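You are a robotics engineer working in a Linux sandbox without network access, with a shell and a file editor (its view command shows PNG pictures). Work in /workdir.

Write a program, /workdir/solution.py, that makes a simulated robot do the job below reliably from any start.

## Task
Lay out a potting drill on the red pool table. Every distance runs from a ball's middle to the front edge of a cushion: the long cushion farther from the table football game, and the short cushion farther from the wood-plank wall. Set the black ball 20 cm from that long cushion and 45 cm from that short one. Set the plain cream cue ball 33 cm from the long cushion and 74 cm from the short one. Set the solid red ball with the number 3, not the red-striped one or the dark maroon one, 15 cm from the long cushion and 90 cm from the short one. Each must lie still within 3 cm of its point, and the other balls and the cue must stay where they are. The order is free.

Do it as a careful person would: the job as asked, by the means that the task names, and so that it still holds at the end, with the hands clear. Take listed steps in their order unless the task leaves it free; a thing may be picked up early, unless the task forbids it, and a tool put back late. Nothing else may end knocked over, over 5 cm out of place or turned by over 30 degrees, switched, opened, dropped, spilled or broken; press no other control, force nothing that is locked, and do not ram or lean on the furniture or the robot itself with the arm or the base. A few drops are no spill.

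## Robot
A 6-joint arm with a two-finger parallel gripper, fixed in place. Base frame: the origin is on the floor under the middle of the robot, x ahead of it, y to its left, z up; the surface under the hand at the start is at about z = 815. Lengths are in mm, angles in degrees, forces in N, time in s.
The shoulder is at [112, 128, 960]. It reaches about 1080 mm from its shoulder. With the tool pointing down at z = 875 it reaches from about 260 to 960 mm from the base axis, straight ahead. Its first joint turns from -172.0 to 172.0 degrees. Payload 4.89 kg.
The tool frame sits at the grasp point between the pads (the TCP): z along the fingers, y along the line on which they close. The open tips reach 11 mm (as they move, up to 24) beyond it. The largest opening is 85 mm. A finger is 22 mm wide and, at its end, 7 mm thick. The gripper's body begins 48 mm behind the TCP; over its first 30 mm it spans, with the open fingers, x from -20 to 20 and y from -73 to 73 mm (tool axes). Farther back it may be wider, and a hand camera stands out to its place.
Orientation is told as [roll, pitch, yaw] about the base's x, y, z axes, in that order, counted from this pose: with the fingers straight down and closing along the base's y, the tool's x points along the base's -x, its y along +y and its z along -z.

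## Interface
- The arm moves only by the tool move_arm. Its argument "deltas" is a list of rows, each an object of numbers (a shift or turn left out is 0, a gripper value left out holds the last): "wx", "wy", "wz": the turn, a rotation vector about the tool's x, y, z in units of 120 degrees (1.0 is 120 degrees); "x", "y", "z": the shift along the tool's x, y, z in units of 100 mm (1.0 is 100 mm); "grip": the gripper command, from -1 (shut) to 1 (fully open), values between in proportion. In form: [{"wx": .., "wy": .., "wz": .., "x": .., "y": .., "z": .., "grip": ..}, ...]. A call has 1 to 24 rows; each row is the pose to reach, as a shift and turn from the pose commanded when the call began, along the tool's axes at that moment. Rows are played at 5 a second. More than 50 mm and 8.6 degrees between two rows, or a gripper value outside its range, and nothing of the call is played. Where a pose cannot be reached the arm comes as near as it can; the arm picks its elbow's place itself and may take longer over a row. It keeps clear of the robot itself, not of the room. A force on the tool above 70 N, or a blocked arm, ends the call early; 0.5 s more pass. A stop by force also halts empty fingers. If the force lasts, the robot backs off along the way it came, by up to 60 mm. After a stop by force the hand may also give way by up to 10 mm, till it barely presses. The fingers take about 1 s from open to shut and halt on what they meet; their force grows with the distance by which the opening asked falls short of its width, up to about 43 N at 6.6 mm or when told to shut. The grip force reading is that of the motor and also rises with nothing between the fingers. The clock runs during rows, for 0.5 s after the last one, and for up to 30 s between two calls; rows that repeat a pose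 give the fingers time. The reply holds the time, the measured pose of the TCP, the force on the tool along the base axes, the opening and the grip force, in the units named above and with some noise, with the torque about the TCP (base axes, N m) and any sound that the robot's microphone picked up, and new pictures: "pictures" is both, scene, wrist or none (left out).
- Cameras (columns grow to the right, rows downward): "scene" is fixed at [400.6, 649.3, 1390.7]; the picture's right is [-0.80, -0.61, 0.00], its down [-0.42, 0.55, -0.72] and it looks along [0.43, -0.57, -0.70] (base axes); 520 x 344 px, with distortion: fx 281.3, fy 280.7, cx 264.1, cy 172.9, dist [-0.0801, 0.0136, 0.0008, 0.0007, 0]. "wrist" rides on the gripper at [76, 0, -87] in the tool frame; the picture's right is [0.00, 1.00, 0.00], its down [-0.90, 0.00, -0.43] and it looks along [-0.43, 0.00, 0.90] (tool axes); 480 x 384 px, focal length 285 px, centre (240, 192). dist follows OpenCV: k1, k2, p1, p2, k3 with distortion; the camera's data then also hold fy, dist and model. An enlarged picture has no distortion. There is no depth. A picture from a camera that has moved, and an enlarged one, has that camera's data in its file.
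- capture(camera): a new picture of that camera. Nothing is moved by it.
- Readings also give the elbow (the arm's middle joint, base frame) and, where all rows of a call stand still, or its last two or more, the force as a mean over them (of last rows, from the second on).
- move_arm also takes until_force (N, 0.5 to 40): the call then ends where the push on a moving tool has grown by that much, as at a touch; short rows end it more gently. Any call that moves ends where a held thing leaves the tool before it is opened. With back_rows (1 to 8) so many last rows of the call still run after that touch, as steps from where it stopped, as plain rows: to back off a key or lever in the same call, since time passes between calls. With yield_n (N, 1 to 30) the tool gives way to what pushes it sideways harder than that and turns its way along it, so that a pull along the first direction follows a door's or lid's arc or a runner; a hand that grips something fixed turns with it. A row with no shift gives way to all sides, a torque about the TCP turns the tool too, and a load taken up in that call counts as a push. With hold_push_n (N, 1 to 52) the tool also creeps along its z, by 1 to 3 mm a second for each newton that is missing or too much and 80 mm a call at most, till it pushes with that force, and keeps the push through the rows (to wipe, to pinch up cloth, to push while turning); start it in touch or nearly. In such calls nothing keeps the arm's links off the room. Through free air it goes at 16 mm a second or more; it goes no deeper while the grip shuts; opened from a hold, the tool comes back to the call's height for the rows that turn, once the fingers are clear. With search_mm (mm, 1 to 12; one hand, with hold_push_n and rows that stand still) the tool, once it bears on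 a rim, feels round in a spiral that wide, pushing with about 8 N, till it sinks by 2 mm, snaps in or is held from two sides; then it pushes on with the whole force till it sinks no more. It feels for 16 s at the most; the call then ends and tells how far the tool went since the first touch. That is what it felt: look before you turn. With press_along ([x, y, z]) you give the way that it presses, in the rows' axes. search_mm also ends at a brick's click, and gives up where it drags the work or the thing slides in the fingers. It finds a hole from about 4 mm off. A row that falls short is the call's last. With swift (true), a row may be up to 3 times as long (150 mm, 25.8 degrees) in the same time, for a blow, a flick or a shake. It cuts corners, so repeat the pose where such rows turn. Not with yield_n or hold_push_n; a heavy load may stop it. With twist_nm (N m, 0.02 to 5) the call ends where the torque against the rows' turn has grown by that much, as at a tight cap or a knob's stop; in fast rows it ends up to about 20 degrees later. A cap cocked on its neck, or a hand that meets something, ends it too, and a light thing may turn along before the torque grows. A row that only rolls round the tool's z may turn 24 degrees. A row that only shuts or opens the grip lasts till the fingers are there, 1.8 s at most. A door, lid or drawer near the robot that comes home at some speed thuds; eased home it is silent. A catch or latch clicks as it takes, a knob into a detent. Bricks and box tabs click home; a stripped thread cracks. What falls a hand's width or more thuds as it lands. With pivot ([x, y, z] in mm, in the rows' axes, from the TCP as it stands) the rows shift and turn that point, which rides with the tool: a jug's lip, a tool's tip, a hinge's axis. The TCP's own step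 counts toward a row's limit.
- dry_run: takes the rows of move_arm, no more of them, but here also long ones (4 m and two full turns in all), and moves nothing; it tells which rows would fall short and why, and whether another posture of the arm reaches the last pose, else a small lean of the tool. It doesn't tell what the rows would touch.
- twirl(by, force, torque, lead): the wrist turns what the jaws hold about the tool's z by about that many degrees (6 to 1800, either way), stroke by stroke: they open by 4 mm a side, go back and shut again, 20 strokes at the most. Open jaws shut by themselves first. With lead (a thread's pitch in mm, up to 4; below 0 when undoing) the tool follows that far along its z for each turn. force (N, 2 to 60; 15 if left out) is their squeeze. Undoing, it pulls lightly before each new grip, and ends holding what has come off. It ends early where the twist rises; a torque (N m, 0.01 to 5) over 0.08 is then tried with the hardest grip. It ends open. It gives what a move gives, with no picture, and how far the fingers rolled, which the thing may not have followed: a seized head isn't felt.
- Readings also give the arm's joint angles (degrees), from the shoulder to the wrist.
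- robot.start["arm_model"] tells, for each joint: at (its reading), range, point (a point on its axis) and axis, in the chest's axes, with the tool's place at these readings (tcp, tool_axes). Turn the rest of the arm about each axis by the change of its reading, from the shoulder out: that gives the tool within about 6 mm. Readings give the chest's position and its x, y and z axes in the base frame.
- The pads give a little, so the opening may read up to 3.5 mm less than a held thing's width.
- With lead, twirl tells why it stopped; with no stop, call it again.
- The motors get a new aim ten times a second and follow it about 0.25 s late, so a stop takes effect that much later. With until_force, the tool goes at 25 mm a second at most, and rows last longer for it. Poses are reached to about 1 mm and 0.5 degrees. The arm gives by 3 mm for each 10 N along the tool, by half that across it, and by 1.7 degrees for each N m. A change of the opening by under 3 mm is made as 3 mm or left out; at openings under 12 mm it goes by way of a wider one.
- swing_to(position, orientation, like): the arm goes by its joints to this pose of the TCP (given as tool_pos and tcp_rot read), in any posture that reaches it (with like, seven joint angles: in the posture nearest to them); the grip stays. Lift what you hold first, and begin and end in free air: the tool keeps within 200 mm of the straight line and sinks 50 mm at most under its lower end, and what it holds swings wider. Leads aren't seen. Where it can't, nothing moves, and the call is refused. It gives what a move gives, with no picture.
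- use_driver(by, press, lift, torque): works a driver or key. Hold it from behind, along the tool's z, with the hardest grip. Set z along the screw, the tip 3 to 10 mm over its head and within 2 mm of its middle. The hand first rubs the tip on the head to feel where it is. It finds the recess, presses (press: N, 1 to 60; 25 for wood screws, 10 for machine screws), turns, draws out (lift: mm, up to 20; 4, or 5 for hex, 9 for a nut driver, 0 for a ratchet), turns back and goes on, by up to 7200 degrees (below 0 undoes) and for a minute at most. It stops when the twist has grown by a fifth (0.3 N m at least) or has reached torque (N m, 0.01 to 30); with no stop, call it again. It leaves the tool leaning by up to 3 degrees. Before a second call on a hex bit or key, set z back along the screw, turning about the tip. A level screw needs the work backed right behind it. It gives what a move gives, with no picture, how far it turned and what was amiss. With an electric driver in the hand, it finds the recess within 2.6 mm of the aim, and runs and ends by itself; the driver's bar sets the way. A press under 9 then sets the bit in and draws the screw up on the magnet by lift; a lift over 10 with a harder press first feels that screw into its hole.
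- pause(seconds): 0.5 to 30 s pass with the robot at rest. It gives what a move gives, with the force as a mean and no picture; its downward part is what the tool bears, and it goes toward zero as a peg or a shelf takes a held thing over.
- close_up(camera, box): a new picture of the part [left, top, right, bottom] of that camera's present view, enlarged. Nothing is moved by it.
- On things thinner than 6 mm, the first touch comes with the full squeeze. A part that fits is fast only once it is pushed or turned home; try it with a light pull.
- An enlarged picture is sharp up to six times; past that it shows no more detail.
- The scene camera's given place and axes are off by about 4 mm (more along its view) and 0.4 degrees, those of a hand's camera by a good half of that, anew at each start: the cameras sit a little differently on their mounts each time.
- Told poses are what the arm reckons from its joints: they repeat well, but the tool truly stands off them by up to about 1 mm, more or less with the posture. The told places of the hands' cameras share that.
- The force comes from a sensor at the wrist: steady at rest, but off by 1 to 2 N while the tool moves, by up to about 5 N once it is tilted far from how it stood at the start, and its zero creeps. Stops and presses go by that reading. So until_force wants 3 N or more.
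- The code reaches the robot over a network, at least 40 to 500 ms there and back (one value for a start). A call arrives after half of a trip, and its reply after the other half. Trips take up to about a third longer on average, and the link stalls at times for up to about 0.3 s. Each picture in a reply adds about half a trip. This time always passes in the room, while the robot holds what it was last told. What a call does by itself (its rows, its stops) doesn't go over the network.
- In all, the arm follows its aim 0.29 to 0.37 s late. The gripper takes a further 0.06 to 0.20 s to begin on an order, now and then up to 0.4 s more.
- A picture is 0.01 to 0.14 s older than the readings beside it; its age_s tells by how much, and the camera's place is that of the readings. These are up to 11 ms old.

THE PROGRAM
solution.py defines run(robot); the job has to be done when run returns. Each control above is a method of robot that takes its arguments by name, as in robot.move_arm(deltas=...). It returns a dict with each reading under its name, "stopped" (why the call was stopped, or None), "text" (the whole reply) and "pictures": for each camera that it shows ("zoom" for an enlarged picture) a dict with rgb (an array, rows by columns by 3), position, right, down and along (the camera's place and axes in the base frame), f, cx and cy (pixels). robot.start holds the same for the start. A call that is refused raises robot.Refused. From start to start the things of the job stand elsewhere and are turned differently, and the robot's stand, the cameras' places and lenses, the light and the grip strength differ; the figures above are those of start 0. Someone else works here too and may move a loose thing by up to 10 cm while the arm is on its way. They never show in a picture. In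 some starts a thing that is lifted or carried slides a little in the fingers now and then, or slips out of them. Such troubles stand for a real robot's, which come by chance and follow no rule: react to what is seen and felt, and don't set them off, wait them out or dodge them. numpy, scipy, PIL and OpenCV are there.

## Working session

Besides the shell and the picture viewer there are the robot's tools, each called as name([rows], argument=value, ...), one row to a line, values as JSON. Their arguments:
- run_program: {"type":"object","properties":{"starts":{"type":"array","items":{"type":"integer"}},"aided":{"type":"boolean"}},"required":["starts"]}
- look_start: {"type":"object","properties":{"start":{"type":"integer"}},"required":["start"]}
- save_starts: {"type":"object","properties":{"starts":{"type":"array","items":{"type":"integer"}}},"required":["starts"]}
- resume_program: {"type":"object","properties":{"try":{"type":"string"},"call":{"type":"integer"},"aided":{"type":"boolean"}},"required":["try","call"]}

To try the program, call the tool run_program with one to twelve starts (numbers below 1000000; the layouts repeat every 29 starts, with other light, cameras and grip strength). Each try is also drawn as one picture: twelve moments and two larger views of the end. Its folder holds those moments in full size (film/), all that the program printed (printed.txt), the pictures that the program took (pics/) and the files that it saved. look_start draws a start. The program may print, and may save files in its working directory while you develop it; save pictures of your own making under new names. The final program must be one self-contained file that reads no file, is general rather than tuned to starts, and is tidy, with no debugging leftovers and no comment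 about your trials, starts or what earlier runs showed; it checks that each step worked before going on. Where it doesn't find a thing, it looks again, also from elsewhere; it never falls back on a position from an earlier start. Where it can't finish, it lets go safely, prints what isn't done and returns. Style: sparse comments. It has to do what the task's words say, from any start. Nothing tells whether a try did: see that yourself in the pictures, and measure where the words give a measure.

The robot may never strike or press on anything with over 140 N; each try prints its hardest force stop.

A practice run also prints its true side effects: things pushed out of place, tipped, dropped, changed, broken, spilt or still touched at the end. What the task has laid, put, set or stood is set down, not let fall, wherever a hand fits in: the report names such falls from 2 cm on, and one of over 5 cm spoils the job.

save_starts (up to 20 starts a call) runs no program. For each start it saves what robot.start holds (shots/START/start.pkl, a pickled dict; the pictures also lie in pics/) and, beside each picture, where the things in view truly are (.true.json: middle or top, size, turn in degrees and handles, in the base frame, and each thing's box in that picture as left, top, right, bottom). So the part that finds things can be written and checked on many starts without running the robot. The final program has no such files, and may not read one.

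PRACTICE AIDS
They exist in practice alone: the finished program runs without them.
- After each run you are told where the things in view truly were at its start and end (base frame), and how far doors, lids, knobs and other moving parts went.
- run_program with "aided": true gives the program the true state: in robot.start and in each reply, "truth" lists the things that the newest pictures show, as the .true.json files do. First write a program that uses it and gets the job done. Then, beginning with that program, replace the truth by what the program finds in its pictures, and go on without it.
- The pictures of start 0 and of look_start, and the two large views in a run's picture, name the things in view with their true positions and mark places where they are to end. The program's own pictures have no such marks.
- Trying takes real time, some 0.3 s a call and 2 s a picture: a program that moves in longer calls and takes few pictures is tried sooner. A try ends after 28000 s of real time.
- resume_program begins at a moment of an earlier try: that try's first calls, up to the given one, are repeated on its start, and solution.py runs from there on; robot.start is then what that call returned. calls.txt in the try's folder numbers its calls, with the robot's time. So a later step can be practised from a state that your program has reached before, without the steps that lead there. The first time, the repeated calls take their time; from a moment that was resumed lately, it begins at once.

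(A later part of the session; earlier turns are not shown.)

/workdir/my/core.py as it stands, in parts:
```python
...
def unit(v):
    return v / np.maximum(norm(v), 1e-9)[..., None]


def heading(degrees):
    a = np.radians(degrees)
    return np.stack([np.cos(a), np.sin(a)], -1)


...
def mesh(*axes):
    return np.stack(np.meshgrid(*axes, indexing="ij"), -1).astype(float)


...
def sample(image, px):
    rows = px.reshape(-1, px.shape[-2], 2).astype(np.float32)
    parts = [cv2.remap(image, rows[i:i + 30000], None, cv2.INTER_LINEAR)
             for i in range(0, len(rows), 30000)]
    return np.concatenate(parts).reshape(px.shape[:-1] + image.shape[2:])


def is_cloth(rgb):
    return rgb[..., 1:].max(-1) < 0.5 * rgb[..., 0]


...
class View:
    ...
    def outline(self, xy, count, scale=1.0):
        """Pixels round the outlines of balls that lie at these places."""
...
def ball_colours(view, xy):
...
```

```bash
cd /workdir && cat my/core.py
```

```text
"""Lays out a potting drill: the black, the 3 and the cue ball, each at its point."""
from dataclasses import dataclass

import cv2
import numpy as np
from scipy.ndimage import distance_transform_edt, gaussian_filter1d, map_coordinates, maximum_filter
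from scipy.optimize import least_squares
from scipy.spatial.transform import Rotation

# Distances from the long and from the short cushion; all lengths are in mm.
DRILL = {"black ball": (200, 450), "red 3": (150, 900), "cue ball": (330, 740)}
TOLERANCE = 30.0
GOOD_ENOUGH = 10.0

CLOTH_Z = 815.0
RADIUS = 28.5
BALL_Z = CLOTH_Z + RADIUS
NOSE_Z = CLOTH_Z + 35
RAIL_Z = CLOTH_Z + 39

OPEN = 85.0
SQUEEZE = 2 * RADIUS - 8
HOVER = 100.0
LIFT = 18.0
REACH = 1150.0
CELL = 5.0
DOWN = np.diag([-1.0, 1.0, -1.0])
CAMERA = np.array([76.0, 0.0, -87.0])


class Trouble(Exception):
    """A step did not work."""


def norm(v):
    return np.linalg.norm(v, axis=-1)


def unit(v):
    return v / np.maximum(norm(v), 1e-9)[..., None]


def heading(degrees):
    a = np.radians(degrees)
    return np.stack([np.cos(a), np.sin(a)], -1)


def bearing(xy):
    return np.degrees(np.arctan2(xy[1], xy[0]))


def at_height(xy, z):
    xy = np.asarray(xy, float)
    return np.concatenate([xy, np.full(xy.shape[:-1] + (1,), z)], -1)


def mesh(*axes):
    return np.stack(np.meshgrid(*axes, indexing="ij"), -1).astype(float)


def hand_rotation(yaw, lean=0.0):
    """Fingers down, then leaning towards `yaw` about the line on which they close."""
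    return Rotation.from_euler("yz", [-lean, yaw], degrees=True).as_matrix() @ DOWN


def tool_pose(reply):
    turn = Rotation.from_euler("xyz", reply["tcp_rot"], degrees=True)
    return np.array(reply["tool_pos"], float), turn.as_matrix() @ DOWN


# ---------------------------------------------------------------- pictures

def sample(image, px):
    rows = px.reshape(-1, px.shape[-2], 2).astype(np.float32)
    parts = [cv2.remap(image, rows[i:i + 30000], None, cv2.INTER_LINEAR)
             for i in range(0, len(rows), 30000)]
    return np.concatenate(parts).reshape(px.shape[:-1] + image.shape[2:])


def is_cloth(rgb):
    return rgb[..., 1:].max(-1) < 0.5 * rgb[..., 0]


def is_wood(rgb):
    r, g, b = np.moveaxis(rgb, -1, 0)
    return (r > 50) & (g > 0.62 * r) & (g < 1.02 * r) & (b < 0.95 * g)


class View:
    """A picture with its camera; `clear` is 1 where the open hand hides nothing."""

    def __init__(self, reply, camera):
        pic = reply["pictures"][camera]
        self.rgb = np.asarray(pic["rgb"], np.float32)
        self.smooth = cv2.GaussianBlur(self.rgb, (0, 0), 0.8)
        self.eye = np.array(pic["position"], float)
        self.axes = unit(np.array([pic["right"], pic["down"], pic["along"]], float))
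        self.f = np.array([pic["f"], pic.get("fy", pic["f"])], float)
        self.centre = np.array([pic["cx"], pic["cy"]], float) - 0.5
        self.dist = pic.get("dist")
        self.clear = np.zeros(self.rgb.shape[:2], np.float32)
        self.clear[2:-2, 2:-2] = 1
        if camera == "wrist":
            pos, self.hand = tool_pose(reply)
            for box in (mesh((-14, 14), (39, 57), (-30, 15)), mesh((-20, 20), (39, 73), (-62, -30)),
                        mesh((-20, 20), (0, 73), (-62, -54))):
                for side in (-1, 1):
                    px = self.project(pos + (box.reshape(-1, 3) * (1, side, 1)) @ self.hand.T)
                    cv2.fillConvexPoly(self.clear, cv2.convexHull(px.astype(np.int32)), 0)

    def project(self, points):
        d = (points - self.eye) @ self.axes.T
        return d[..., :2] / np.maximum(d[..., 2:], 1.0) * self.f + self.centre

    def on_plane(self, px, z):
        xy = (px - self.centre) / self.f
        if self.dist is not None:
            xy = cv2.undistortPoints(xy.reshape(-1, 1, 2), np.eye(3),
                                     np.array(self.dist, float)).reshape(xy.shape)
        ray = xy @ self.axes[:2] + self.axes[2]
        return (self.eye + ray * (z - self.eye[2]) / np.minimum(ray[..., 2:], -1e-3))[..., :2]

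    def steep(self, xy, slope=1.6):
        return norm(xy - self.eye[:2]) < slope * (self.eye[2] - BALL_Z)

    def outline(self, xy, count, scale=1.0):
        """Pixels round the outlines of balls that lie at these places."""
        centre = at_height(xy, BALL_Z)
        sight = centre - self.eye
        a = unit(np.cross(sight, self.axes[1]))
        b = np.cross(unit(sight), a)
        r = scale * RADIUS / np.sqrt(1 - (RADIUS / norm(sight)) ** 2)
        ring = heading(np.arange(count) * 360 / count) @ np.stack([a, b], -2)
        return self.project(centre[..., None, :] + r[..., None, None] * ring)

    def shows(self, xy):
        return bool(self.steep(xy)) and sample(self.clear, self.outline(xy, 32)).mean() > 0.95


def edge_tensor(view):
    log = np.log(view.smooth + 25)
    gx = cv2.Sobel(log, cv2.CV_32F, 1, 0, scale=1 / 8)
    gy = cv2.Sobel(log, cv2.CV_32F, 0, 1, scale=1 / 8)
    t = np.dstack([(gx * gx).sum(-1), (gx * gy).sum(-1), (gy * gy).sum(-1)])
    return t / (t[..., :1] + t[..., 2:] + 0.03 ** 2)


def outline_score(view, tensor, px):
    """The share of each outline that is backed by an edge running along it."""
    x, y = np.moveaxis(unit(np.roll(px, 1, -2) - np.roll(px, -1, -2)), -1, 0)
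    xx, xy, yy = np.moveaxis(sample(tensor, px), -1, 0)
    along = xx * x * x + 2 * xy * x * y + yy * y * y
    fit = np.maximum(xx + yy - 5 * along, -0.3 * (xx + yy))
    seen = sample(view.clear, px)
    return (fit * seen).sum(-1) / np.maximum(seen.sum(-1), 0.8 * px.shape[-2])


def find_outlines(view, table, least=0.25):
    """(score, place) of everything that has the outline of a ball on the cloth."""
    tensor = edge_tensor(view)
    rows, cols = view.clear.shape
    grid = view.on_plane(mesh(range(0, cols, 2), range(0, rows, 2)), BALL_Z)
    usable = view.steep(grid, 1.9) & (table.room(grid) > RADIUS - 12)
    if not usable.any():
        return []
    score = np.zeros(usable.shape)
    score[usable] = outline_score(view, cv2.GaussianBlur(tensor, (0, 0), 1.0),
                                  view.outline(grid[usable], 40))
    found = []
    steps = np.linspace(-1, 1, 7)
    for xy in grid[(score == maximum_filter(score, 7)) & (score > least / 2)]:
        pixel = norm(at_height(xy, BALL_Z) - view.eye) / view.f[0]
        best = np.r_[xy, 1.0]
        for span in (1.0, 0.5, 0.2):
            tries = best + span * mesh(steps, steps, steps[1::2]).reshape(-1, 3) * (
                3 * pixel, 3 * pixel, 0.04)
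            scores = outline_score(view, tensor, view.outline(tries[:, :2], 96, tries[:, 2]))
            best = tries[scores.argmax()]
        found.append((scores.max(), best[:2]))
    kept = []
    for score, xy in sorted(found, key=lambda f: -f[0]):
        if score > least and all(norm(xy - other) > 1.7 * RADIUS for _, other in kept):
            kept.append((score, xy))
    return kept


def ball_colours(view, xy):
    scales = np.sqrt(np.linspace(0.02, 0.85, 14))
    px = view.outline(np.tile(xy, (len(scales), 1)), 48, scales)
    rgb = sample(view.smooth, px).reshape(-1, 3)
    cloth = view.smooth[is_cloth(view.smooth) & (view.clear > 0)]
    light = np.percentile(cloth[:, 0], 70) if len(cloth) else 200.0
    return rgb / light


def ball_name(view, xy):
    """The drill ball that lies here, judged by its colours, or None for any other."""
    r, g, b = ball_colours(view, xy).T
    cream = (r > 0.3) & (g > 0.5 * r) & (b > 0.27 * r)
    red = (g < 0.33 * r) & (b < 0.33 * r)
    top, low = np.maximum.reduce([r, g, b]), np.minimum.reduce([r, g, b])
    black = (top < 0.33) & (top - low < 0.05 + 0.25 * top)
    if cream.mean() > 0.9:
        return "cue ball"
    if black.mean() > 0.45 and cream.mean() < 0.35:
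        return "black ball"
    if red.mean() > 0.6 and cream.mean() < 0.22 and np.median((r - g)[red]) > 0.55:
        return "red 3"
    return None


# ---------------------------------------------------------------- the table

class Table:
    """Axes at the corner of the two cushions: u counts from the long one, v from the short one."""

    def __init__(self, corner, yaw):
        self.corner, self.yaw = np.asarray(corner, float), yaw
        self.axes = heading(np.array([yaw, yaw - 90.0]))

    def to_base(self, uv):
        return self.corner + np.asarray(uv, float) @ self.axes

    def to_table(self, xy):
        return (xy - self.corner) @ self.axes.T

    def room(self, xy):
        return self.to_table(xy).min(-1)


def rail_points(view):
    """Where cloth borders on wood: places, directions into the table, lengths."""
    mask = (is_cloth(view.smooth) & (view.clear > 0)).astype(np.uint8)
    out = [np.zeros((0, 5))]
    for contour in cv2.findContours(mask, cv2.RETR_EXTERNAL, cv2.CHAIN_APPROX_NONE)[0]:
        if cv2.contourArea(contour) < 1000:
            continue
        px = contour[:, 0].astype(float)
        step = np.roll(px, -6, 0) - np.roll(px, 6, 0)
        outward = unit(step[:, ::-1] * (-1, 1))
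        wood = is_wood(sample(view.smooth, px + 3 * outward))
        xy = view.on_plane(px, RAIL_Z)
        step = np.roll(xy, -6, 0) - np.roll(xy, 6, 0)
        rows = np.c_[xy, unit(step[:, ::-1] * (-1, 1)), np.minimum(norm(step) / 12, 8)]
        out.append(rows[wood & (norm(xy) < 2500)])
    return np.vstack(out)


def rough_table(views):
    """The drill lies in the arm's reach, so its cushions meet at the corner nearest the robot."""
    points = np.vstack([rail_points(v) for v in views])
    lines = []
    for inward in heading(np.arange(720) / 2):
        mine = points[points[:, 2:4] @ inward > 0.95]
        votes, edges = np.histogram(mine[:, :2] @ inward, 1000, (-2500, 2500), weights=mine[:, 4])
        votes = np.convolve(votes, (0.5, 1, 1, 1, 0.5), "same")
        lines.append((votes.max(), edges[votes.argmax()] + 2.5))
    support, offset = np.array(lines).T
    first = support.reshape(4, 180).sum(0).argmax()
    tables = []
    for long in range(first, 720, 180):
        short = long - 180
        if min(support[long], support[short]) > 120:
            axes = Table((0, 0), long / 2).axes
            tables.append(Table((offset[[long, short]] + 46) @ axes, long / 2))
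    return min((t for t in tables if norm(t.corner) < 950), key=lambda t: norm(t.corner), default=None)


def cushion_edge(view, spot, inward):
    """The front edge near `spot`: where the light drops, a cushion's width inside the wood."""
    across = np.arange(-120, 90, 0.5)
    strip = spot + mesh(across, np.arange(-30, 31, 2)) @ np.array([inward, inward[::-1] * (-1, 1)])
    px = view.project(at_height(strip, NOSE_Z))
    rgb = np.median(sample(view.rgb, px), 1)
    seen = sample(view.clear, px).min(1) > 0.99
    cloth, wood = is_cloth(rgb) & seen, is_wood(rgb) & seen
    drop = gaussian_filter1d(np.log(rgb[:, 0] + 10), 2, order=1)
    for i in range(16, len(across) - 140):
        if wood[i - 16:i - 8].all() and not cloth[i - 1] and cloth[i:i + 140].all():
            k = i + 60 + drop[i + 60:i + 125].argmin()
            return spot + across[k] * inward if drop[k] < -0.01 else None
    return None


def exact_table(views, rough):
    points, sides = [], []
    for view in views:
        for side in (0, 1):
            for along in range(130, 880, 60):
                spot = rough.corner + along * rough.axes[1 - side]
                edge = cushion_edge(view, spot, rough.axes[side]) if view.steep(spot, 0.9) else None
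                if edge is not None:
                    points.append(edge)
                    sides.append(side)
    if min(sides.count(0), sides.count(1)) < 3:
        return None
    points, sides = np.array(points), np.array(sides)

    def misfit(p):
        return Table(p[:2], p[2]).to_table(points)[np.arange(len(sides)), sides]

    fit = least_squares(misfit, np.r_[rough.corner, rough.yaw], loss="soft_l1")
    table = Table(fit.x[:2], fit.x[2])
    good = np.abs(fit.fun) < 5
    long, short = good[sides == 0], good[sides == 1]
    if min(long.mean(), short.mean()) < 0.7:
        return None
    return table if np.ptp(table.to_table(points[good & (sides == 0)])[:, 1]) > 350 else None


@dataclass(eq=False)
class Ball:
    xy: np.ndarray
    name: str | None
    score: float


class Layout:
    """What lies on the cloth: the balls, and a map of everything else that is not cloth."""

    def __init__(self, table):
        self.table = table
        self.balls = []
        self.cells = mesh(*2 * [np.arange(-REACH - 100, REACH + 100, CELL)])
        self.clutter = np.zeros(self.cells.shape[:2], bool)
        self.free = np.full(self.clutter.shape, REACH)

    def update(self, view):
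        found = find_outlines(view, self.table)
        before, self.balls = self.balls, []
        for score, xy in found:
            known = next((b for b in before if norm(b.xy - xy) < RADIUS), None)
            whole = view.shows(xy)
            if known is not None:
                before.remove(known)
            if whole and score > 0.4:
                self.balls.append(Ball(xy, ball_name(view, xy), score))
            elif known is not None:
                self.balls.append(known)
            elif score > 0.4:
                self.balls.append(Ball(xy, None, score))
        self.balls += [b for b in before if not view.shows(b.xy)]

        other = (~is_cloth(view.smooth) * view.clear).astype(np.uint8)
        for ball in self.balls:
            if view.steep(ball.xy, 2.5):
                cv2.fillConvexPoly(other, view.outline(ball.xy, 24, 1.2).astype(np.int32), 0)
        width = int(9 * view.f[0] / (1.5 * (view.eye[2] - CLOTH_Z))) | 1
        other = cv2.morphologyEx(other, cv2.MORPH_OPEN, np.ones((width, width), np.uint8))
        px = view.project(at_height(self.cells, BALL_Z - 8))
        seen = (sample(view.clear, px) > 0.99) & view.steep(self.cells)
        self.clutter[seen] = (sample(other, px) > 0)[seen]
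        self.clutter &= self.table.room(self.cells) > 20
        if self.clutter.any():
            self.free = CELL * distance_transform_edt(~self.clutter)
        else:
            self.free[:] = REACH

    def named(self, name):
        return max((b for b in self.balls if b.name == name), key=lambda b: b.score, default=None)

    def gap(self, xy, skip=None):
        """Distance from these places to the nearest thing other than the ball `skip`."""
        index = np.moveaxis((xy - self.cells[0, 0]) / CELL, -1, 0)
        gap = np.minimum(map_coordinates(self.free, index, order=1, mode="nearest"), self.table.room(xy))
        for ball in self.balls:
            if ball is not skip:
                gap = np.minimum(gap, norm(xy - ball.xy) - RADIUS)
        return gap

    def hand_gap(self, xy, rot, skip):
        """Room left round the open fingers and the camera with the grasp point at `xy`."""
        fingers = mesh((-11, 0, 11), (-56, -47, -38, -29, 29, 38, 47, 56), (0,)).reshape(-1, 3)
        camera = CAMERA + mesh((-20, 20), (-25, 0, 25), (-20, 20)).reshape(-1, 3)
        points = np.vstack([fingers, camera]) @ rot.T
        return self.gap(xy + points[points[:, 2] < RADIUS + 3, :2], skip).min()

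    def way_out(self, xy, skip):
        """A nearby place in the open, or `xy` itself if that is in the open."""
        if self.gap(xy[None], skip)[0] > 80:
            return xy
        lines = xy + np.linspace(10, 70, 7)[:, None] * heading(np.arange(0, 360, 5))[:, None]
        return lines[self.gap(lines, skip).sum(1).argmax(), -1]

    def route(self, ball, goal):
        """Waypoints that keep well away from other things, and the least room on the way."""
        start, end = self.way_out(ball.xy, ball), self.way_out(goal, ball)
        via = (start + end) / 2 + mesh(*2 * [np.arange(-300, 301, 25)]).reshape(-1, 2)
        via = via[(norm(via) <= max(800, norm(start), norm(end))) & (norm(via) > 350)]
        legs = np.stack([np.linspace(via, p, 40, axis=1) for p in (start, end)], 1)
        gaps = self.gap(legs, ball)
        lengths = np.stack([norm(via - start), norm(via - end)], 1)
        cost = (lengths * (1 + (np.maximum(130 - gaps, 0) / 30) ** 2).mean(2)).sum(1)
        best = (cost + 0.02 * norm(via - (start + end) / 2)).argmin()
        return [start, via[best], end, goal], gaps[best].min()


# ---------------------------------------------------------------- the arm

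class Arm:
    def __init__(self, robot):
        self.robot = robot
        self.reply = robot.start
        self.opening = OPEN

    @property
    def pos(self):
        return tool_pose(self.reply)[0]

    @property
    def rot(self):
        return tool_pose(self.reply)[1]

    def _delta(self, pos, rot):
        turn = Rotation.from_matrix(self.rot.T @ rot).as_rotvec(degrees=True)
        return np.r_[self.rot.T @ (pos - self.pos), turn]

    def _row(self, delta):
        values = np.r_[delta[:3] / 100, delta[3:] / 120, 2 * self.opening / OPEN - 1]
        return dict(zip(("x", "y", "z", "wx", "wy", "wz", "grip"), map(float, values)))

    def reaches(self, *poses):
        rows = [self._row(self._delta(pos, rot)) for pos, rot in poses]
        try:
            return "would fall short" not in self.robot.dry_run(deltas=rows)["text"]
        except self.robot.Refused:
            return False

    def move(self, pos, rot, speed=220.0, spin=40.0, **options):
        """Goes straight to the pose, in mm and degrees a second. Returns why it stopped, if it did."""
        while True:
            delta = self._delta(pos, rot)
            count = int(5 * max(norm(delta[:3]) / speed, norm(delta[3:]) / spin)) + 1
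            steps = np.ones(min(count, 22)) if count < 3 else np.r_[0.5, np.ones(min(count, 22) - 1), 0.5]
            shares = np.r_[np.cumsum(steps), steps.sum()] / count
            last = count <= 22
            asked = options if last else {k: v for k, v in options.items() if k != "pictures"}
            self.reply = self.robot.move_arm(deltas=[self._row(s * delta) for s in shares], **asked)
            if self.reply["stopped"] or last:
                return self.reply["stopped"]

    def go(self, pos, rot, **options):
        stopped = self.move(pos, rot, **options)
        if stopped or norm(self.pos - pos) > 6:
            raise Trouble(f"the arm did not arrive ({stopped or 'out of reach'})")

    def grip(self, *openings):
        rows = []
        for self.opening in openings:
            rows += 2 * [self._row(np.zeros(6))]
        self.reply = self.robot.move_arm(deltas=rows)

    def holds_ball(self):
        return abs(self.reply["grip_width"] - 2 * RADIUS) < 4.5 and self.reply["finger_force"] > 8

    def set_down(self):
        """Lowers the ball till it bears on the cloth."""
        self.move(at_height(self.pos[:2], BALL_Z - 4), self.rot, speed=12, until_force=3.5)

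    def let_go(self):
        width = self.reply["grip_width"]
        self.grip(*(min(width + extra, OPEN) for extra in (-3, 0.5, 4, 8, 16)), OPEN)

    def back_off(self):
        """Draws the hand out along the fingers, to above the balls and the rails."""
        rise = BALL_Z + 0.7 * HOVER - self.pos[2]
        if rise > 0:
            along = self.rot[:, 2]
            self.move(self.pos + along * (rise + 10) / along[2], self.rot, speed=70)


# ---------------------------------------------------------------- the job

class Drill:
    def __init__(self, robot):
        self.robot = robot
        self.arm = Arm(robot)
        self.camera_error = np.zeros(3)
        self.layout = None
        self.goals = {}

    def look(self, pos, rot, **options):
        self.arm.go(pos, rot, pictures="wrist", **options)
        view = View(self.arm.reply, "wrist")
        view.eye += view.hand @ self.camera_error
        if self.layout:
            self.layout.update(view)
        return view

    def look_at(self, xy, height=370.0, turn=0.0):
        """Looks down on a place, from a slant if it is far away. None if the arm can't."""
        yaw = bearing(xy) + turn
        for lean in range(0, 41, 8):
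            rot = hand_rotation(yaw, lean)
            eye = at_height(xy - heading(yaw) * height * np.tan(np.radians(lean + 15)), BALL_Z + height)
            pos = eye - rot @ CAMERA
            if self.arm.reaches((pos + at_height(20 * unit(xy), 0), rot)):
                return self.look(pos, rot)
        return None

    def survey_spots(self, shift=0.0):
        spots = []
        for i, u in enumerate((40, 280, 520)):
            for v in (150, 500, 850, 1200)[::-1 if i % 2 else 1]:
                spots.append(self.layout.table.to_base((u + shift / 2, v + shift)))
        return [s for s in spots if norm(s) < REACH]

    def find_corner(self):
        start = self.robot.start
        views = [View(start, camera) for camera in start["pictures"]]
        for angle in (40, -40, 0, 75, -75):
            if rough_table(views):
                break
            view = self.look_at(600 * heading(angle))
            views += [view] if view else []
            views.append(View(self.robot.capture(camera="scene"), "scene"))
        table = rough_table(views)
        if table is None:
            raise Trouble("the table's corner was not found")
        return table

    def calibrate(self):
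        """The hand camera's mounting error, from one ball seen with the hand turned two ways."""
        for ball in sorted(self.layout.balls, key=lambda b: norm(b.xy))[:3]:
            poses = [(at_height(ball.xy, BALL_Z + HOVER), hand_rotation(bearing(ball.xy) + turn))
                     for turn in (-55, 55)]
            if not self.arm.reaches(*poses):
                continue
            places = []
            for pose in poses:
                found = find_outlines(self.look(*pose), self.layout.table, 0.45)
                places += [xy for _, xy in found if norm(xy - ball.xy) < RADIUS]
            if len(places) == 2:
                error = np.linalg.solve((poses[0][1] - poses[1][1])[:2, :2], places[1] - places[0])
                if norm(error) < 8:
                    return np.r_[error, 0.0]
        return np.zeros(3)

    def measure_table(self):
        self.layout = Layout(self.find_corner())
        views = [v for v in map(self.look_at, self.survey_spots()) if v]
        self.camera_error = self.calibrate()
        for view in views:
            view.eye += view.hand @ self.camera_error
        rough = self.layout.table
        table = exact_table(views, rough)
        for uv in ((0, 300), (250, 0), (0, 750), (420, 0), (0, 520)):
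            if table:
                break
            view = self.look_at(rough.to_base(uv), 300.0)
            views += [view] if view else []
            table = exact_table(views, rough)
        if table is None:
            raise Trouble("the cushions' front edges were not found")
        self.layout.table = table
        self.goals = {name: table.to_base(uv) for name, uv in DRILL.items()}

    def find(self, name, near):
        """The named ball; if its place isn't known, searches outwards from `near`."""
        searches = [(near, 370.0, 0.0), (near, 300.0, 40.0)]
        for shift, height, turn in ((0.0, 370.0, 0.0), (-120.0, 290.0, -25.0)):
            searches += [(s, height, turn) for s in
                         sorted(self.survey_spots(shift), key=lambda s: norm(s - near))]
        for search in searches:
            if self.layout.named(name):
                break
            self.look_at(*search)
        if self.layout.named(name) is None:
            raise Trouble(f"the {name} was not found")
        return self.layout.named(name)

    def hand_for(self, xy, ball, least=2.0):
        """The most upright hand that reaches this place with room for its fingers."""
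        for lean, spread in ((0, 90), (8, 75), (16, 60), (24, 50), (32, 40), (40, 20)):
            turns = np.arange(-spread, spread + 1, 2.5)
            rots = [hand_rotation(bearing(xy) + turn, lean) for turn in turns]
            gaps = np.array([self.layout.hand_gap(xy, rot, ball) for rot in rots])
            best = (np.minimum(gaps, 35) - 0.03 * np.abs(turns)).argmax()
            rot, far = rots[best], at_height(xy + 20 * unit(xy), BALL_Z)
            if gaps[best] > least and self.arm.reaches((far - HOVER * rot[:, 2], rot), (far, rot)):
                return rot
        raise Trouble("the hand has no room or no reach there")

    def hover_over(self, name, near):
        """Follows the ball till it lies under the hand, with room for the fingers."""
        for _ in range(5):
            near = self.find(name, near).xy
            rot = self.hand_for(near, self.layout.named(name))
            self.look(at_height(near, BALL_Z) - HOVER * rot[:, 2], rot)
            ball = self.layout.named(name)
            if ball and norm(ball.xy - near) < 10 and self.layout.hand_gap(ball.xy, rot, ball) > 2:
                return ball, rot
        raise Trouble(f"the {name} was not confirmed from close by")

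    def plan_carry(self, ball, rot, goal):
        if self.layout.gap(goal[None], ball)[0] < RADIUS + 2:
            raise Trouble("something lies on the point")
        (start, via, end, goal), room = self.layout.route(ball, goal)
        z = BALL_Z + (LIFT if room > 50 else 2 * RADIUS + LIFT)
        final = self.hand_for(goal, ball)
        path = [(ball.xy, rot), (start, rot), (via, self.hand_for(via, ball, -np.inf)),
                (end, final), (goal, final)]
        return [(at_height(xy, z), r) for xy, r in path]

    def pick(self, ball, rot):
        centre = at_height(ball.xy, BALL_Z)
        self.arm.go(centre - 60 * rot[:, 2], rot, speed=80)
        view = self.look(centre, rot, speed=25, until_force=5)
        if not any(norm(xy - ball.xy) < 8 for _, xy in find_outlines(view, self.layout.table)):
            raise Trouble("the ball is not between the fingers")
        self.arm.grip(68, 64, 60.5, 57, 53.5, SQUEEZE)
        if not self.arm.holds_ball():
            raise Trouble("the fingers did not get the ball")

    def carry(self, path):
        """Low and slow, so that a ball that slips neither falls nor rolls far."""
        for pos, rot in path:
            if norm(pos - self.arm.pos) > 3 or np.abs(rot - self.arm.rot).max() > 0.03:
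                stopped = self.arm.move(pos, rot, speed=55, spin=20)
                if not self.arm.holds_ball():
                    raise Trouble("the ball slipped out")
                if stopped or norm(self.arm.pos - pos) > 6:
                    raise Trouble(f"the carry was cut short ({stopped})")

    def release(self):
        if self.arm.opening < OPEN:
            if self.arm.holds_ball():
                self.arm.set_down()
            self.arm.let_go()
        self.arm.back_off()

    def move_ball(self, name):
        goal = self.goals[name]
        source = self.find(name, goal).xy
        for xy in np.linspace(goal, source, int(norm(goal - source) / 300) + 1, endpoint=False):
            self.look_at(xy)
        ball, rot = self.hover_over(name, source)
        path = self.plan_carry(ball, rot, goal)
        try:
            self.pick(ball, rot)
            self.layout.balls = [b for b in self.layout.balls if b.name != name]
            self.carry(path)
        finally:
            self.release()
            self.look_at(self.arm.pos[:2], 290.0)

    def miss(self, name):
        ball = self.layout.named(name)
        return norm(ball.xy - self.goals[name]) if ball else np.inf

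    def inspect(self):
        """Sees the three balls anew; a ball that is not seen at rest counts as not set."""
        before = {name: self.layout.named(name) for name in DRILL}
        self.layout.balls = [b for b in self.layout.balls if b.name not in DRILL]
        self.look_at(np.mean(list(self.goals.values()), 0), 410.0)
        for name, goal in self.goals.items():
            if self.layout.named(name) is None:
                self.look_at(goal)
        now = {name: self.layout.named(name) for name in DRILL}
        return all(before[n] and now[n] and norm(before[n].xy - now[n].xy) < 8 for n in DRILL)

    def lay_out(self):
        tries = dict.fromkeys(DRILL, 0)
        for _ in range(30):
            todo = [n for n in DRILL if tries[n] < 7
                    and self.miss(n) > (GOOD_ENOUGH if tries[n] < 4 else 2 * GOOD_ENOUGH)]
            if not todo:
                if self.inspect() or max(tries.values()) >= 7:
                    if all(tries[n] >= 7 or self.miss(n) <= 2 * GOOD_ENOUGH for n in DRILL):
                        return
                continue
            name = max(todo, key=lambda n: min(
                self.layout.gap(self.goals[n][None], self.layout.named(n))[0], 2.5 * RADIUS))
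            tries[name] += 1
            try:
                self.move_ball(name)
            except (Trouble, self.robot.Refused) as trouble:
                print(f"{name}: {trouble}")


def run(robot):
    drill = Drill(robot)
    try:
        drill.measure_table()
        drill.lay_out()
    except (Trouble, robot.Refused) as trouble:
        print(f"Stopped: {trouble}")
    drill.release()
    for name in DRILL:
        miss = drill.miss(name) if drill.goals else np.inf
        if miss <= TOLERANCE:
            print(f"The {name} lies {miss:.0f} mm from its point.")
        else:
            print(f"Not done: the {name} is not at its point.")
```

```bash
cd /workdir && cat my/dev_tail.py; echo ------; cat my/feat.py; echo ------; cat my/cls.py; echo -----; cat my/cls2.py; ls runs
```

```text
import pickle as _pickle, traceback as _tb
_run = run
_out = open("trace.txt", "w")


class _Spy:
    def __init__(self, robot):
        self._r, self.start, self.Refused = robot, robot.start, robot.Refused
        self.log = [("start", {}, robot.start)]

    def __getattr__(self, name):
        def call(**kw):
            r = getattr(self._r, name)(**kw)
            self.log.append((name, kw, r))
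            if name == "move_arm":
                print(len(self.log) - 1, r["clock"], r["tool_pos"], r["tcp_rot"], "w", r["grip_width"], r["finger_force"], "F", r["wrist_force"],
                      len(kw["deltas"]), "PIC" if r["pictures"] else "", r["stopped"] or "", file=_out, flush=True)
            return r
        return call


def _trace(cls, name, show):
    f = getattr(cls, name)
    def g(self, *a, **k):
        r = f(self, *a, **k)
        print("##", name, show(self, a, r), file=_out, flush=True)
        return r
    setattr(cls, name, g)


_trace(Drill, "calibrate", lambda s, a, r: r.round(1))
_trace(Drill, "measure_table", lambda s, a, r: (s.layout.table.corner.round(1), round(s.layout.table.yaw, 2), [(b.name, b.xy.round().tolist(), round(float(b.score), 2)) for b in s.layout.balls]))
_trace(Drill, "hover_over", lambda s, a, r: (a[0], r[0], s.layout.hand_gap(r[0].xy, r[1], r[0])))
_trace(Drill, "plan_carry", lambda s, a, r: [p.round().tolist() for p, _ in r])
_trace(Drill, "inspect", lambda s, a, r: (r, [(n, round(float(s.miss(n)), 1)) for n in DRILL]))


def run(robot):
    spy = _Spy(robot)
    try:
        _run(spy)
    finally:
        _pickle.dump(spy.log, open("log.pkl", "wb"))
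------
import pickle,sys,glob,collections
sys.path.insert(0,'my')
from core import *
RACK={}
L=pickle.load(open('runs/004_start0/log.pkl','rb'))
for n,r in L[:6]:
    for t in r['truth']:
        if 'centre' in t and t['name'].split()[-2] not in('cue','eight','three'): RACK[t['name'].split()[-2]]=Table((408,453),0).to_table(np.array(t['centre'][:2]))
def truth_table(r):
    T={t['name']:t for t in r['truth']}
    c=np.array(T['cue ball']['centre'][:2])+(408-770,453+490); return Table(c,0)
def disc(view,xy):
    scales=np.sqrt(np.linspace(0.02,0.85,14))
    px=view.outline(np.tile(xy,(len(scales),1)),48,scales)
    cloth=view.smooth[is_cloth(view.smooth)&(view.clear>0)]
    return sample(view.smooth,px),np.percentile(cloth,70,axis=0)
if __name__=='__main__':
  for f in sys.argv[1:]:
    out=[]
    L=pickle.load(open(f+'/log.pkl','rb'))
    tb=truth_table(L[0][2])
    seenposes=set()
    for i,(n,kw,r) in enumerate(L):
        if 'wrist' not in r.get('pictures',{}): continue
        key=tuple(np.round(np.array(r['tool_pos'])/15))+tuple(np.round(np.array(r['tcp_rot'])/5))
        if key in seenposes: continue
        seenposes.add(key)
        v=View(r,'wrist')
        for s,xy in find_outlines(v,tb):
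            t=[t for t in r['truth'] if 'centre' in t and norm(np.array(t['centre'][:2])-xy)<20]
            name=t[0]['name'].split()[-2] if t else next((k for k,uv in RACK.items() if norm(tb.to_base(uv)-xy)<20),'?')
            u=v.project(at_height(xy,BALL_Z)); o=v.outline(xy,8); rad=np.abs(o-u).max()*1.3
            crop=cv2.resize(cv2.getRectSubPix(r['pictures']['wrist']['rgb'],(int(2*rad),int(2*rad)),tuple(map(float,u))),(80,80))
            col,cloth=disc(v,xy)
            out.append(dict(run=f,i=i,name=name,score=s,uv=tb.to_table(xy),whole=v.shows(xy),h=v.eye[2]-BALL_Z,col=col,cloth=cloth,crop=crop,slope=norm(xy-v.eye[:2])/(v.eye[2]-BALL_Z),err=(xy-t[0]['centre'][:2]) if t else None))
    pickle.dump(out,open(f+'/feat.pkl','wb'))
------
import pickle,sys,glob,numpy as np,cv2,collections
sys.path.insert(0,'my')
from core import *
A=[o for f in glob.glob('runs/*/feat.pkl') for o in pickle.load(open(f,'rb'))]
print('false circles',sorted([(round(float(o['score']),2),o['uv'].round().tolist()) for o in A if o['name']=='?'])[-12:])
O=[o for o in A if o['whole'] and o['score']>0.4 and o['h']>120]
scales=np.sqrt(np.linspace(0.02,0.85,14))
N=np.dstack([scales[:,None,None]*heading(np.arange(48)*7.5),np.tile(np.sqrt(1-scales**2)[:,None],48)]).reshape(-1,3)
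AX=unit(mesh(np.linspace(-1,1,21),np.linspace(-1,1,21),np.linspace(0,1,11)).reshape(-1,3))
SPOT=np.abs(AX@N.T)>np.cos(np.radians(29))
def feats(o):
    c=o['col']/o['cloth'][0]
    r,g,b=c.reshape(-1,3).T
    ri,gi,bi=np.median(c[:8].reshape(-1,3),0)
    cream=(r>0.35)&(g>0.5*r)&(g<r)&(b>0.45*g)&(b<0.9*g)
    red=(g<0.4*r)&(b<0.4*r)
    pale=(g>0.5*r)
    return dict(top=max(ri,gi,bi),rg=ri-gi,bg=bi-gi,g_r=gi/ri,b_g=bi/gi,cream=cream[:48*12].mean(),red=red.mean(),stray=(pale.sum()-(SPOT@pale.astype(float)).max())/len(pale),
       vivid=np.percentile((r-g),70),stray2=((~red).sum()-(SPOT@(~red).astype(float)).max())/len(pale))
if __name__=='__main__':
  by=collections.defaultdict(list)
  for o in O: by[o['name']].append(feats(o))
  keys=list(by['cue'][0])
  print(' '*14+''.join(f'{k:>13}' for k in keys))
  for n,F in by.items():
    print(f'{n:9}{len(F):4} '+''.join(f'{min(f[k] for f in F):7.2f}{max(f[k] for f in F):6.2f}' for k in keys))
  for n in('three','eight','cue'):
    print(n,'scores',np.percentile([o['score'] for o in A if o['name']==n and o['whole']],[0,2,10,50]).round(2))
-----
exec(open('my/cls.py').read().split('def feats')[0])
O+= [dict(o,name='cloth') for o in A if o['name']=='?' and o['whole'] and o['uv'][0]<700 and np.median(o['col'][...,1]/o['col'][...,0])<0.35]
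def feats(o):
    cl=o['cloth']
    c=o['col']/cl[0]
    r,g,b=c.reshape(-1,3).T+1e-3
    ri,gi,bi=np.median(c[:8].reshape(-1,3),0)
    pale=(g>0.5*r)
    cream=(g>0.44*r)&(g<r)&(b>0.48*g)&(b<0.95*g)&(r>0.55*np.percentile(r,80))
    return dict(pure_g=np.percentile(g/r,20)/(cl[1]/cl[0]),pure_b=np.percentile(b/r,20)/(cl[2]/cl[0]),pure=np.percentile((g+b)/r,20)/((cl[1]+cl[2])/cl[0]),
       cream14=cream.mean(),cream12=cream[:48*12].mean(),cream10=cream[:480].mean(),clg=cl[1]/cl[0],clr=cl[0]/255,r80=np.percentile(r,80))
by=collections.defaultdict(list)
for o in O: by[o['name']].append(feats(o))
keys=list(by['cue'][0])
print(' '*14+''.join(f'{k:>13}' for k in keys))
for n,F in by.items():
    print(f'{n:9}{len(F):4} '+''.join(f'{min(f[k] for f in F):7.2f}{max(f[k] for f in F):6.2f}' for k in keys))
002_start1
004_start0
005_start21
006_start1
006_start8
007_start10
007_start12
007_start13
007_start130
007_start19
007_start2
007_start23
007_start245
007_start26
007_start4
007_start6
007_start9
```

```bash
cd /workdir && cp my/core.py my/core_v1.py && python - <<'EOF'
import re
s=open('my/core.py').read()
a=s.index('def ball_colours'); b=s.index('# ---------------------------------------------------------------- the table')
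new='''def ball_colours(view, xy):
    """Colours from a ball's middle outwards, and the cloth's colour, both in units of the light."""
    px = view.outline(np.tile(xy, (len(RINGS), 1)), 48, RINGS)
    cloth = view.smooth[is_cloth(view.smooth) & (view.clear > 0)]
    cloth = np.percentile(cloth, 70, axis=0) + 1
    return (sample(view.smooth, px).reshape(-1, 3) + 1) / cloth[0], cloth / cloth[0]


def striped(pale):
    """Whether there is more pale surface than two opposite number spots explain."""
    normals = np.dstack([RINGS[:, None, None] * heading(np.arange(48) * 7.5),
                         np.tile(np.sqrt(1 - RINGS ** 2)[:, None], 48)]).reshape(-1, 3)
    steps = np.linspace(-1, 1, 21)
    axes = unit(mesh(steps, steps, steps[10:]).reshape(-1, 3))
    spots = np.abs(axes @ normals.T) > np.cos(np.radians(29))
    return pale.sum() - (spots & pale).sum(1).max() > 0.085 * len(pale)


def ball_name(view, xy):
    """The drill ball that lies here, judged by its colours, or None for any other."""
    rgb, cloth = ball_colours(view, xy)
    r, g, b = rgb.T
    cream = (g > 0.44 * r) & (g < r) & (b > 0.48 * g) & (b < 0.95 * g) & (r > 0.55 * np.percentile(r, 80))
    if cream.mean() > 0.85 and np.median(r) > 0.5:
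        return "cue ball"
    middle = np.median(rgb[:len(rgb) * 4 // 7], axis=0)
    if middle.max() < 0.33 and -0.04 < middle[0] - middle[1] < 0.13 and middle[2] - middle[1] < 0.035:
        return None if striped(g > 0.4) else "black ball"
    purer_than_cloth = np.percentile((g + b) / r, 20) < 0.55 * cloth[1:].sum()
    if purer_than_cloth and np.percentile(r - g, 70) > 0.55 and middle[1] < 0.34 * middle[0]:
        return None if striped(g > 0.5 * r) else "red 3"
    return None


'''
s=s[:a]+new+s[b:]
s=s.replace('CAMERA = np.array([76.0, 0.0, -87.0])\n','CAMERA = np.array([76.0, 0.0, -87.0])\nRINGS = np.sqrt(np.linspace(0.02, 0.85, 14))\n')
open('my/core.py','w').write(s)
EOF
cat > my/cls3.py <<'EOF'
import pickle,sys,glob,numpy as np,collections
sys.path.insert(0,'my')
import core
from core import *
A=[o for f in glob.glob('runs/*/feat.pkl') for o in pickle.load(open(f,'rb'))]
def bc(o,xy): 
    cl=o['cloth']+1
    return (o['col'].reshape(-1,3)+1)/cl[0],cl/cl[0]
core.ball_colours=bc
for lab,sel in (('whole high',lambda o:o['whole'] and o['h']>120 and o['score']>0.33),('whole low',lambda o:o['whole'] and o['h']<=120),('partial',lambda o:not o['whole'] and o['score']>0.33)):
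    C=collections.Counter()
    for o in A:
        if sel(o):
            C[o['name'],core.ball_name(o,None)]+=1
    print(lab); print(sorted(C.items(),key=str))
normals = np.dstack([RINGS[:, None, None] * heading(np.arange(48) * 7.5),np.tile(np.sqrt(1 - RINGS ** 2)[:, None], 48)]).reshape(-1, 3)
steps = np.linspace(-1, 1, 21)
spots = np.abs(unit(mesh(steps, steps, steps[10:]).reshape(-1, 3)) @ normals.T) > np.cos(np.radians(29))
def st(p): return (p.sum() - (spots & p).sum(1).max())/len(p)
for n in('eight','twelve','four','fourteen','six','ten','two','cue'):
    S=[o for o in A if o['name']==n and o['whole'] and o['h']>120 and o['score']>0.33]
    for th in (0.3,0.35,0.4):
        v=[st(bc(o,0)[0][:,1]>th) for o in S]
        print(n,th,len(v),np.round([min(v),max(v)],3),end=' | ')
    v=[np.median(bc(o,0)[0][:,0]) for o in S]; print(np.round([min(v),max(v)],2))
EOF
python my/cls3.py
```

```text
whole high
[(('cue', 'cue ball'), 59), (('eight', 'black ball'), 48), (('eleven', None), 74), (('fifteen', None), 74), (('five', None), 63), (('four', None), 48), (('fourteen', None), 57), (('nine', None), 49), (('one', None), 72), (('seven', None), 78), (('six', None), 92), (('ten', None), 38), (('thirteen', None), 45), (('three', 'red 3'), 99), (('twelve', None), 91), (('two', None), 27)]
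whole low
[(('cue', 'cue ball'), 2), (('three', 'red 3'), 2)]
partial
[(('?', None), 7), (('cue', 'cue ball'), 4), (('cue', None), 2), (('eight', 'black ball'), 11), (('eleven', None), 4), (('fifteen', None), 14), (('five', None), 11), (('four', None), 9), (('fourteen', None), 10), (('nine', None), 10), (('one', None), 16), (('seven', 'black ball'), 1), (('seven', None), 21), (('six', None), 31), (('ten', None), 12), (('thirteen', None), 13), (('three', 'red 3'), 33), (('three', None), 4), (('twelve', None), 9), (('two', None), 6)]
eight 0.3 48 [0.024 0.144] | eight 0.35 48 [0.009 0.112] | eight 0.4 48 [0.001 0.073] | [0.2  0.31]
twelve 0.3 91 [0.189 0.409] | twelve 0.35 91 [0.153 0.374] | twelve 0.4 91 [0.124 0.332] | [0.29 0.74]
four 0.3 48 [0.051 0.211] | four 0.35 48 [0.039 0.153] | four 0.4 48 [0.018 0.118] | [0.22 0.44]
fourteen 0.3 57 [0.348 0.655] | fourteen 0.35 57 [0.257 0.632] | fourteen 0.4 57 [0.182 0.603] | [0.18 0.38]
six 0.3 92 [0.295 0.711] | six 0.35 92 [0.125 0.677] | six 0.4 92 [0.046 0.61 ] | [0.17 0.27]
ten 0.3 38 [0.467 0.629] | ten 0.35 38 [0.35  0.564] | ten 0.4 38 [0.28  0.501] | [0.37 1.15]
two 0.3 27 [0.098 0.36 ] | two 0.35 27 [0.067 0.28 ] | two 0.4 27 [0.054 0.213] | [0.18 0.3 ]
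cue 0.3 59 [0.688 0.714] | cue 0.35 59 [0.641 0.714] | cue 0.4 59 [0.589 0.714] | [0.81 1.19]
```

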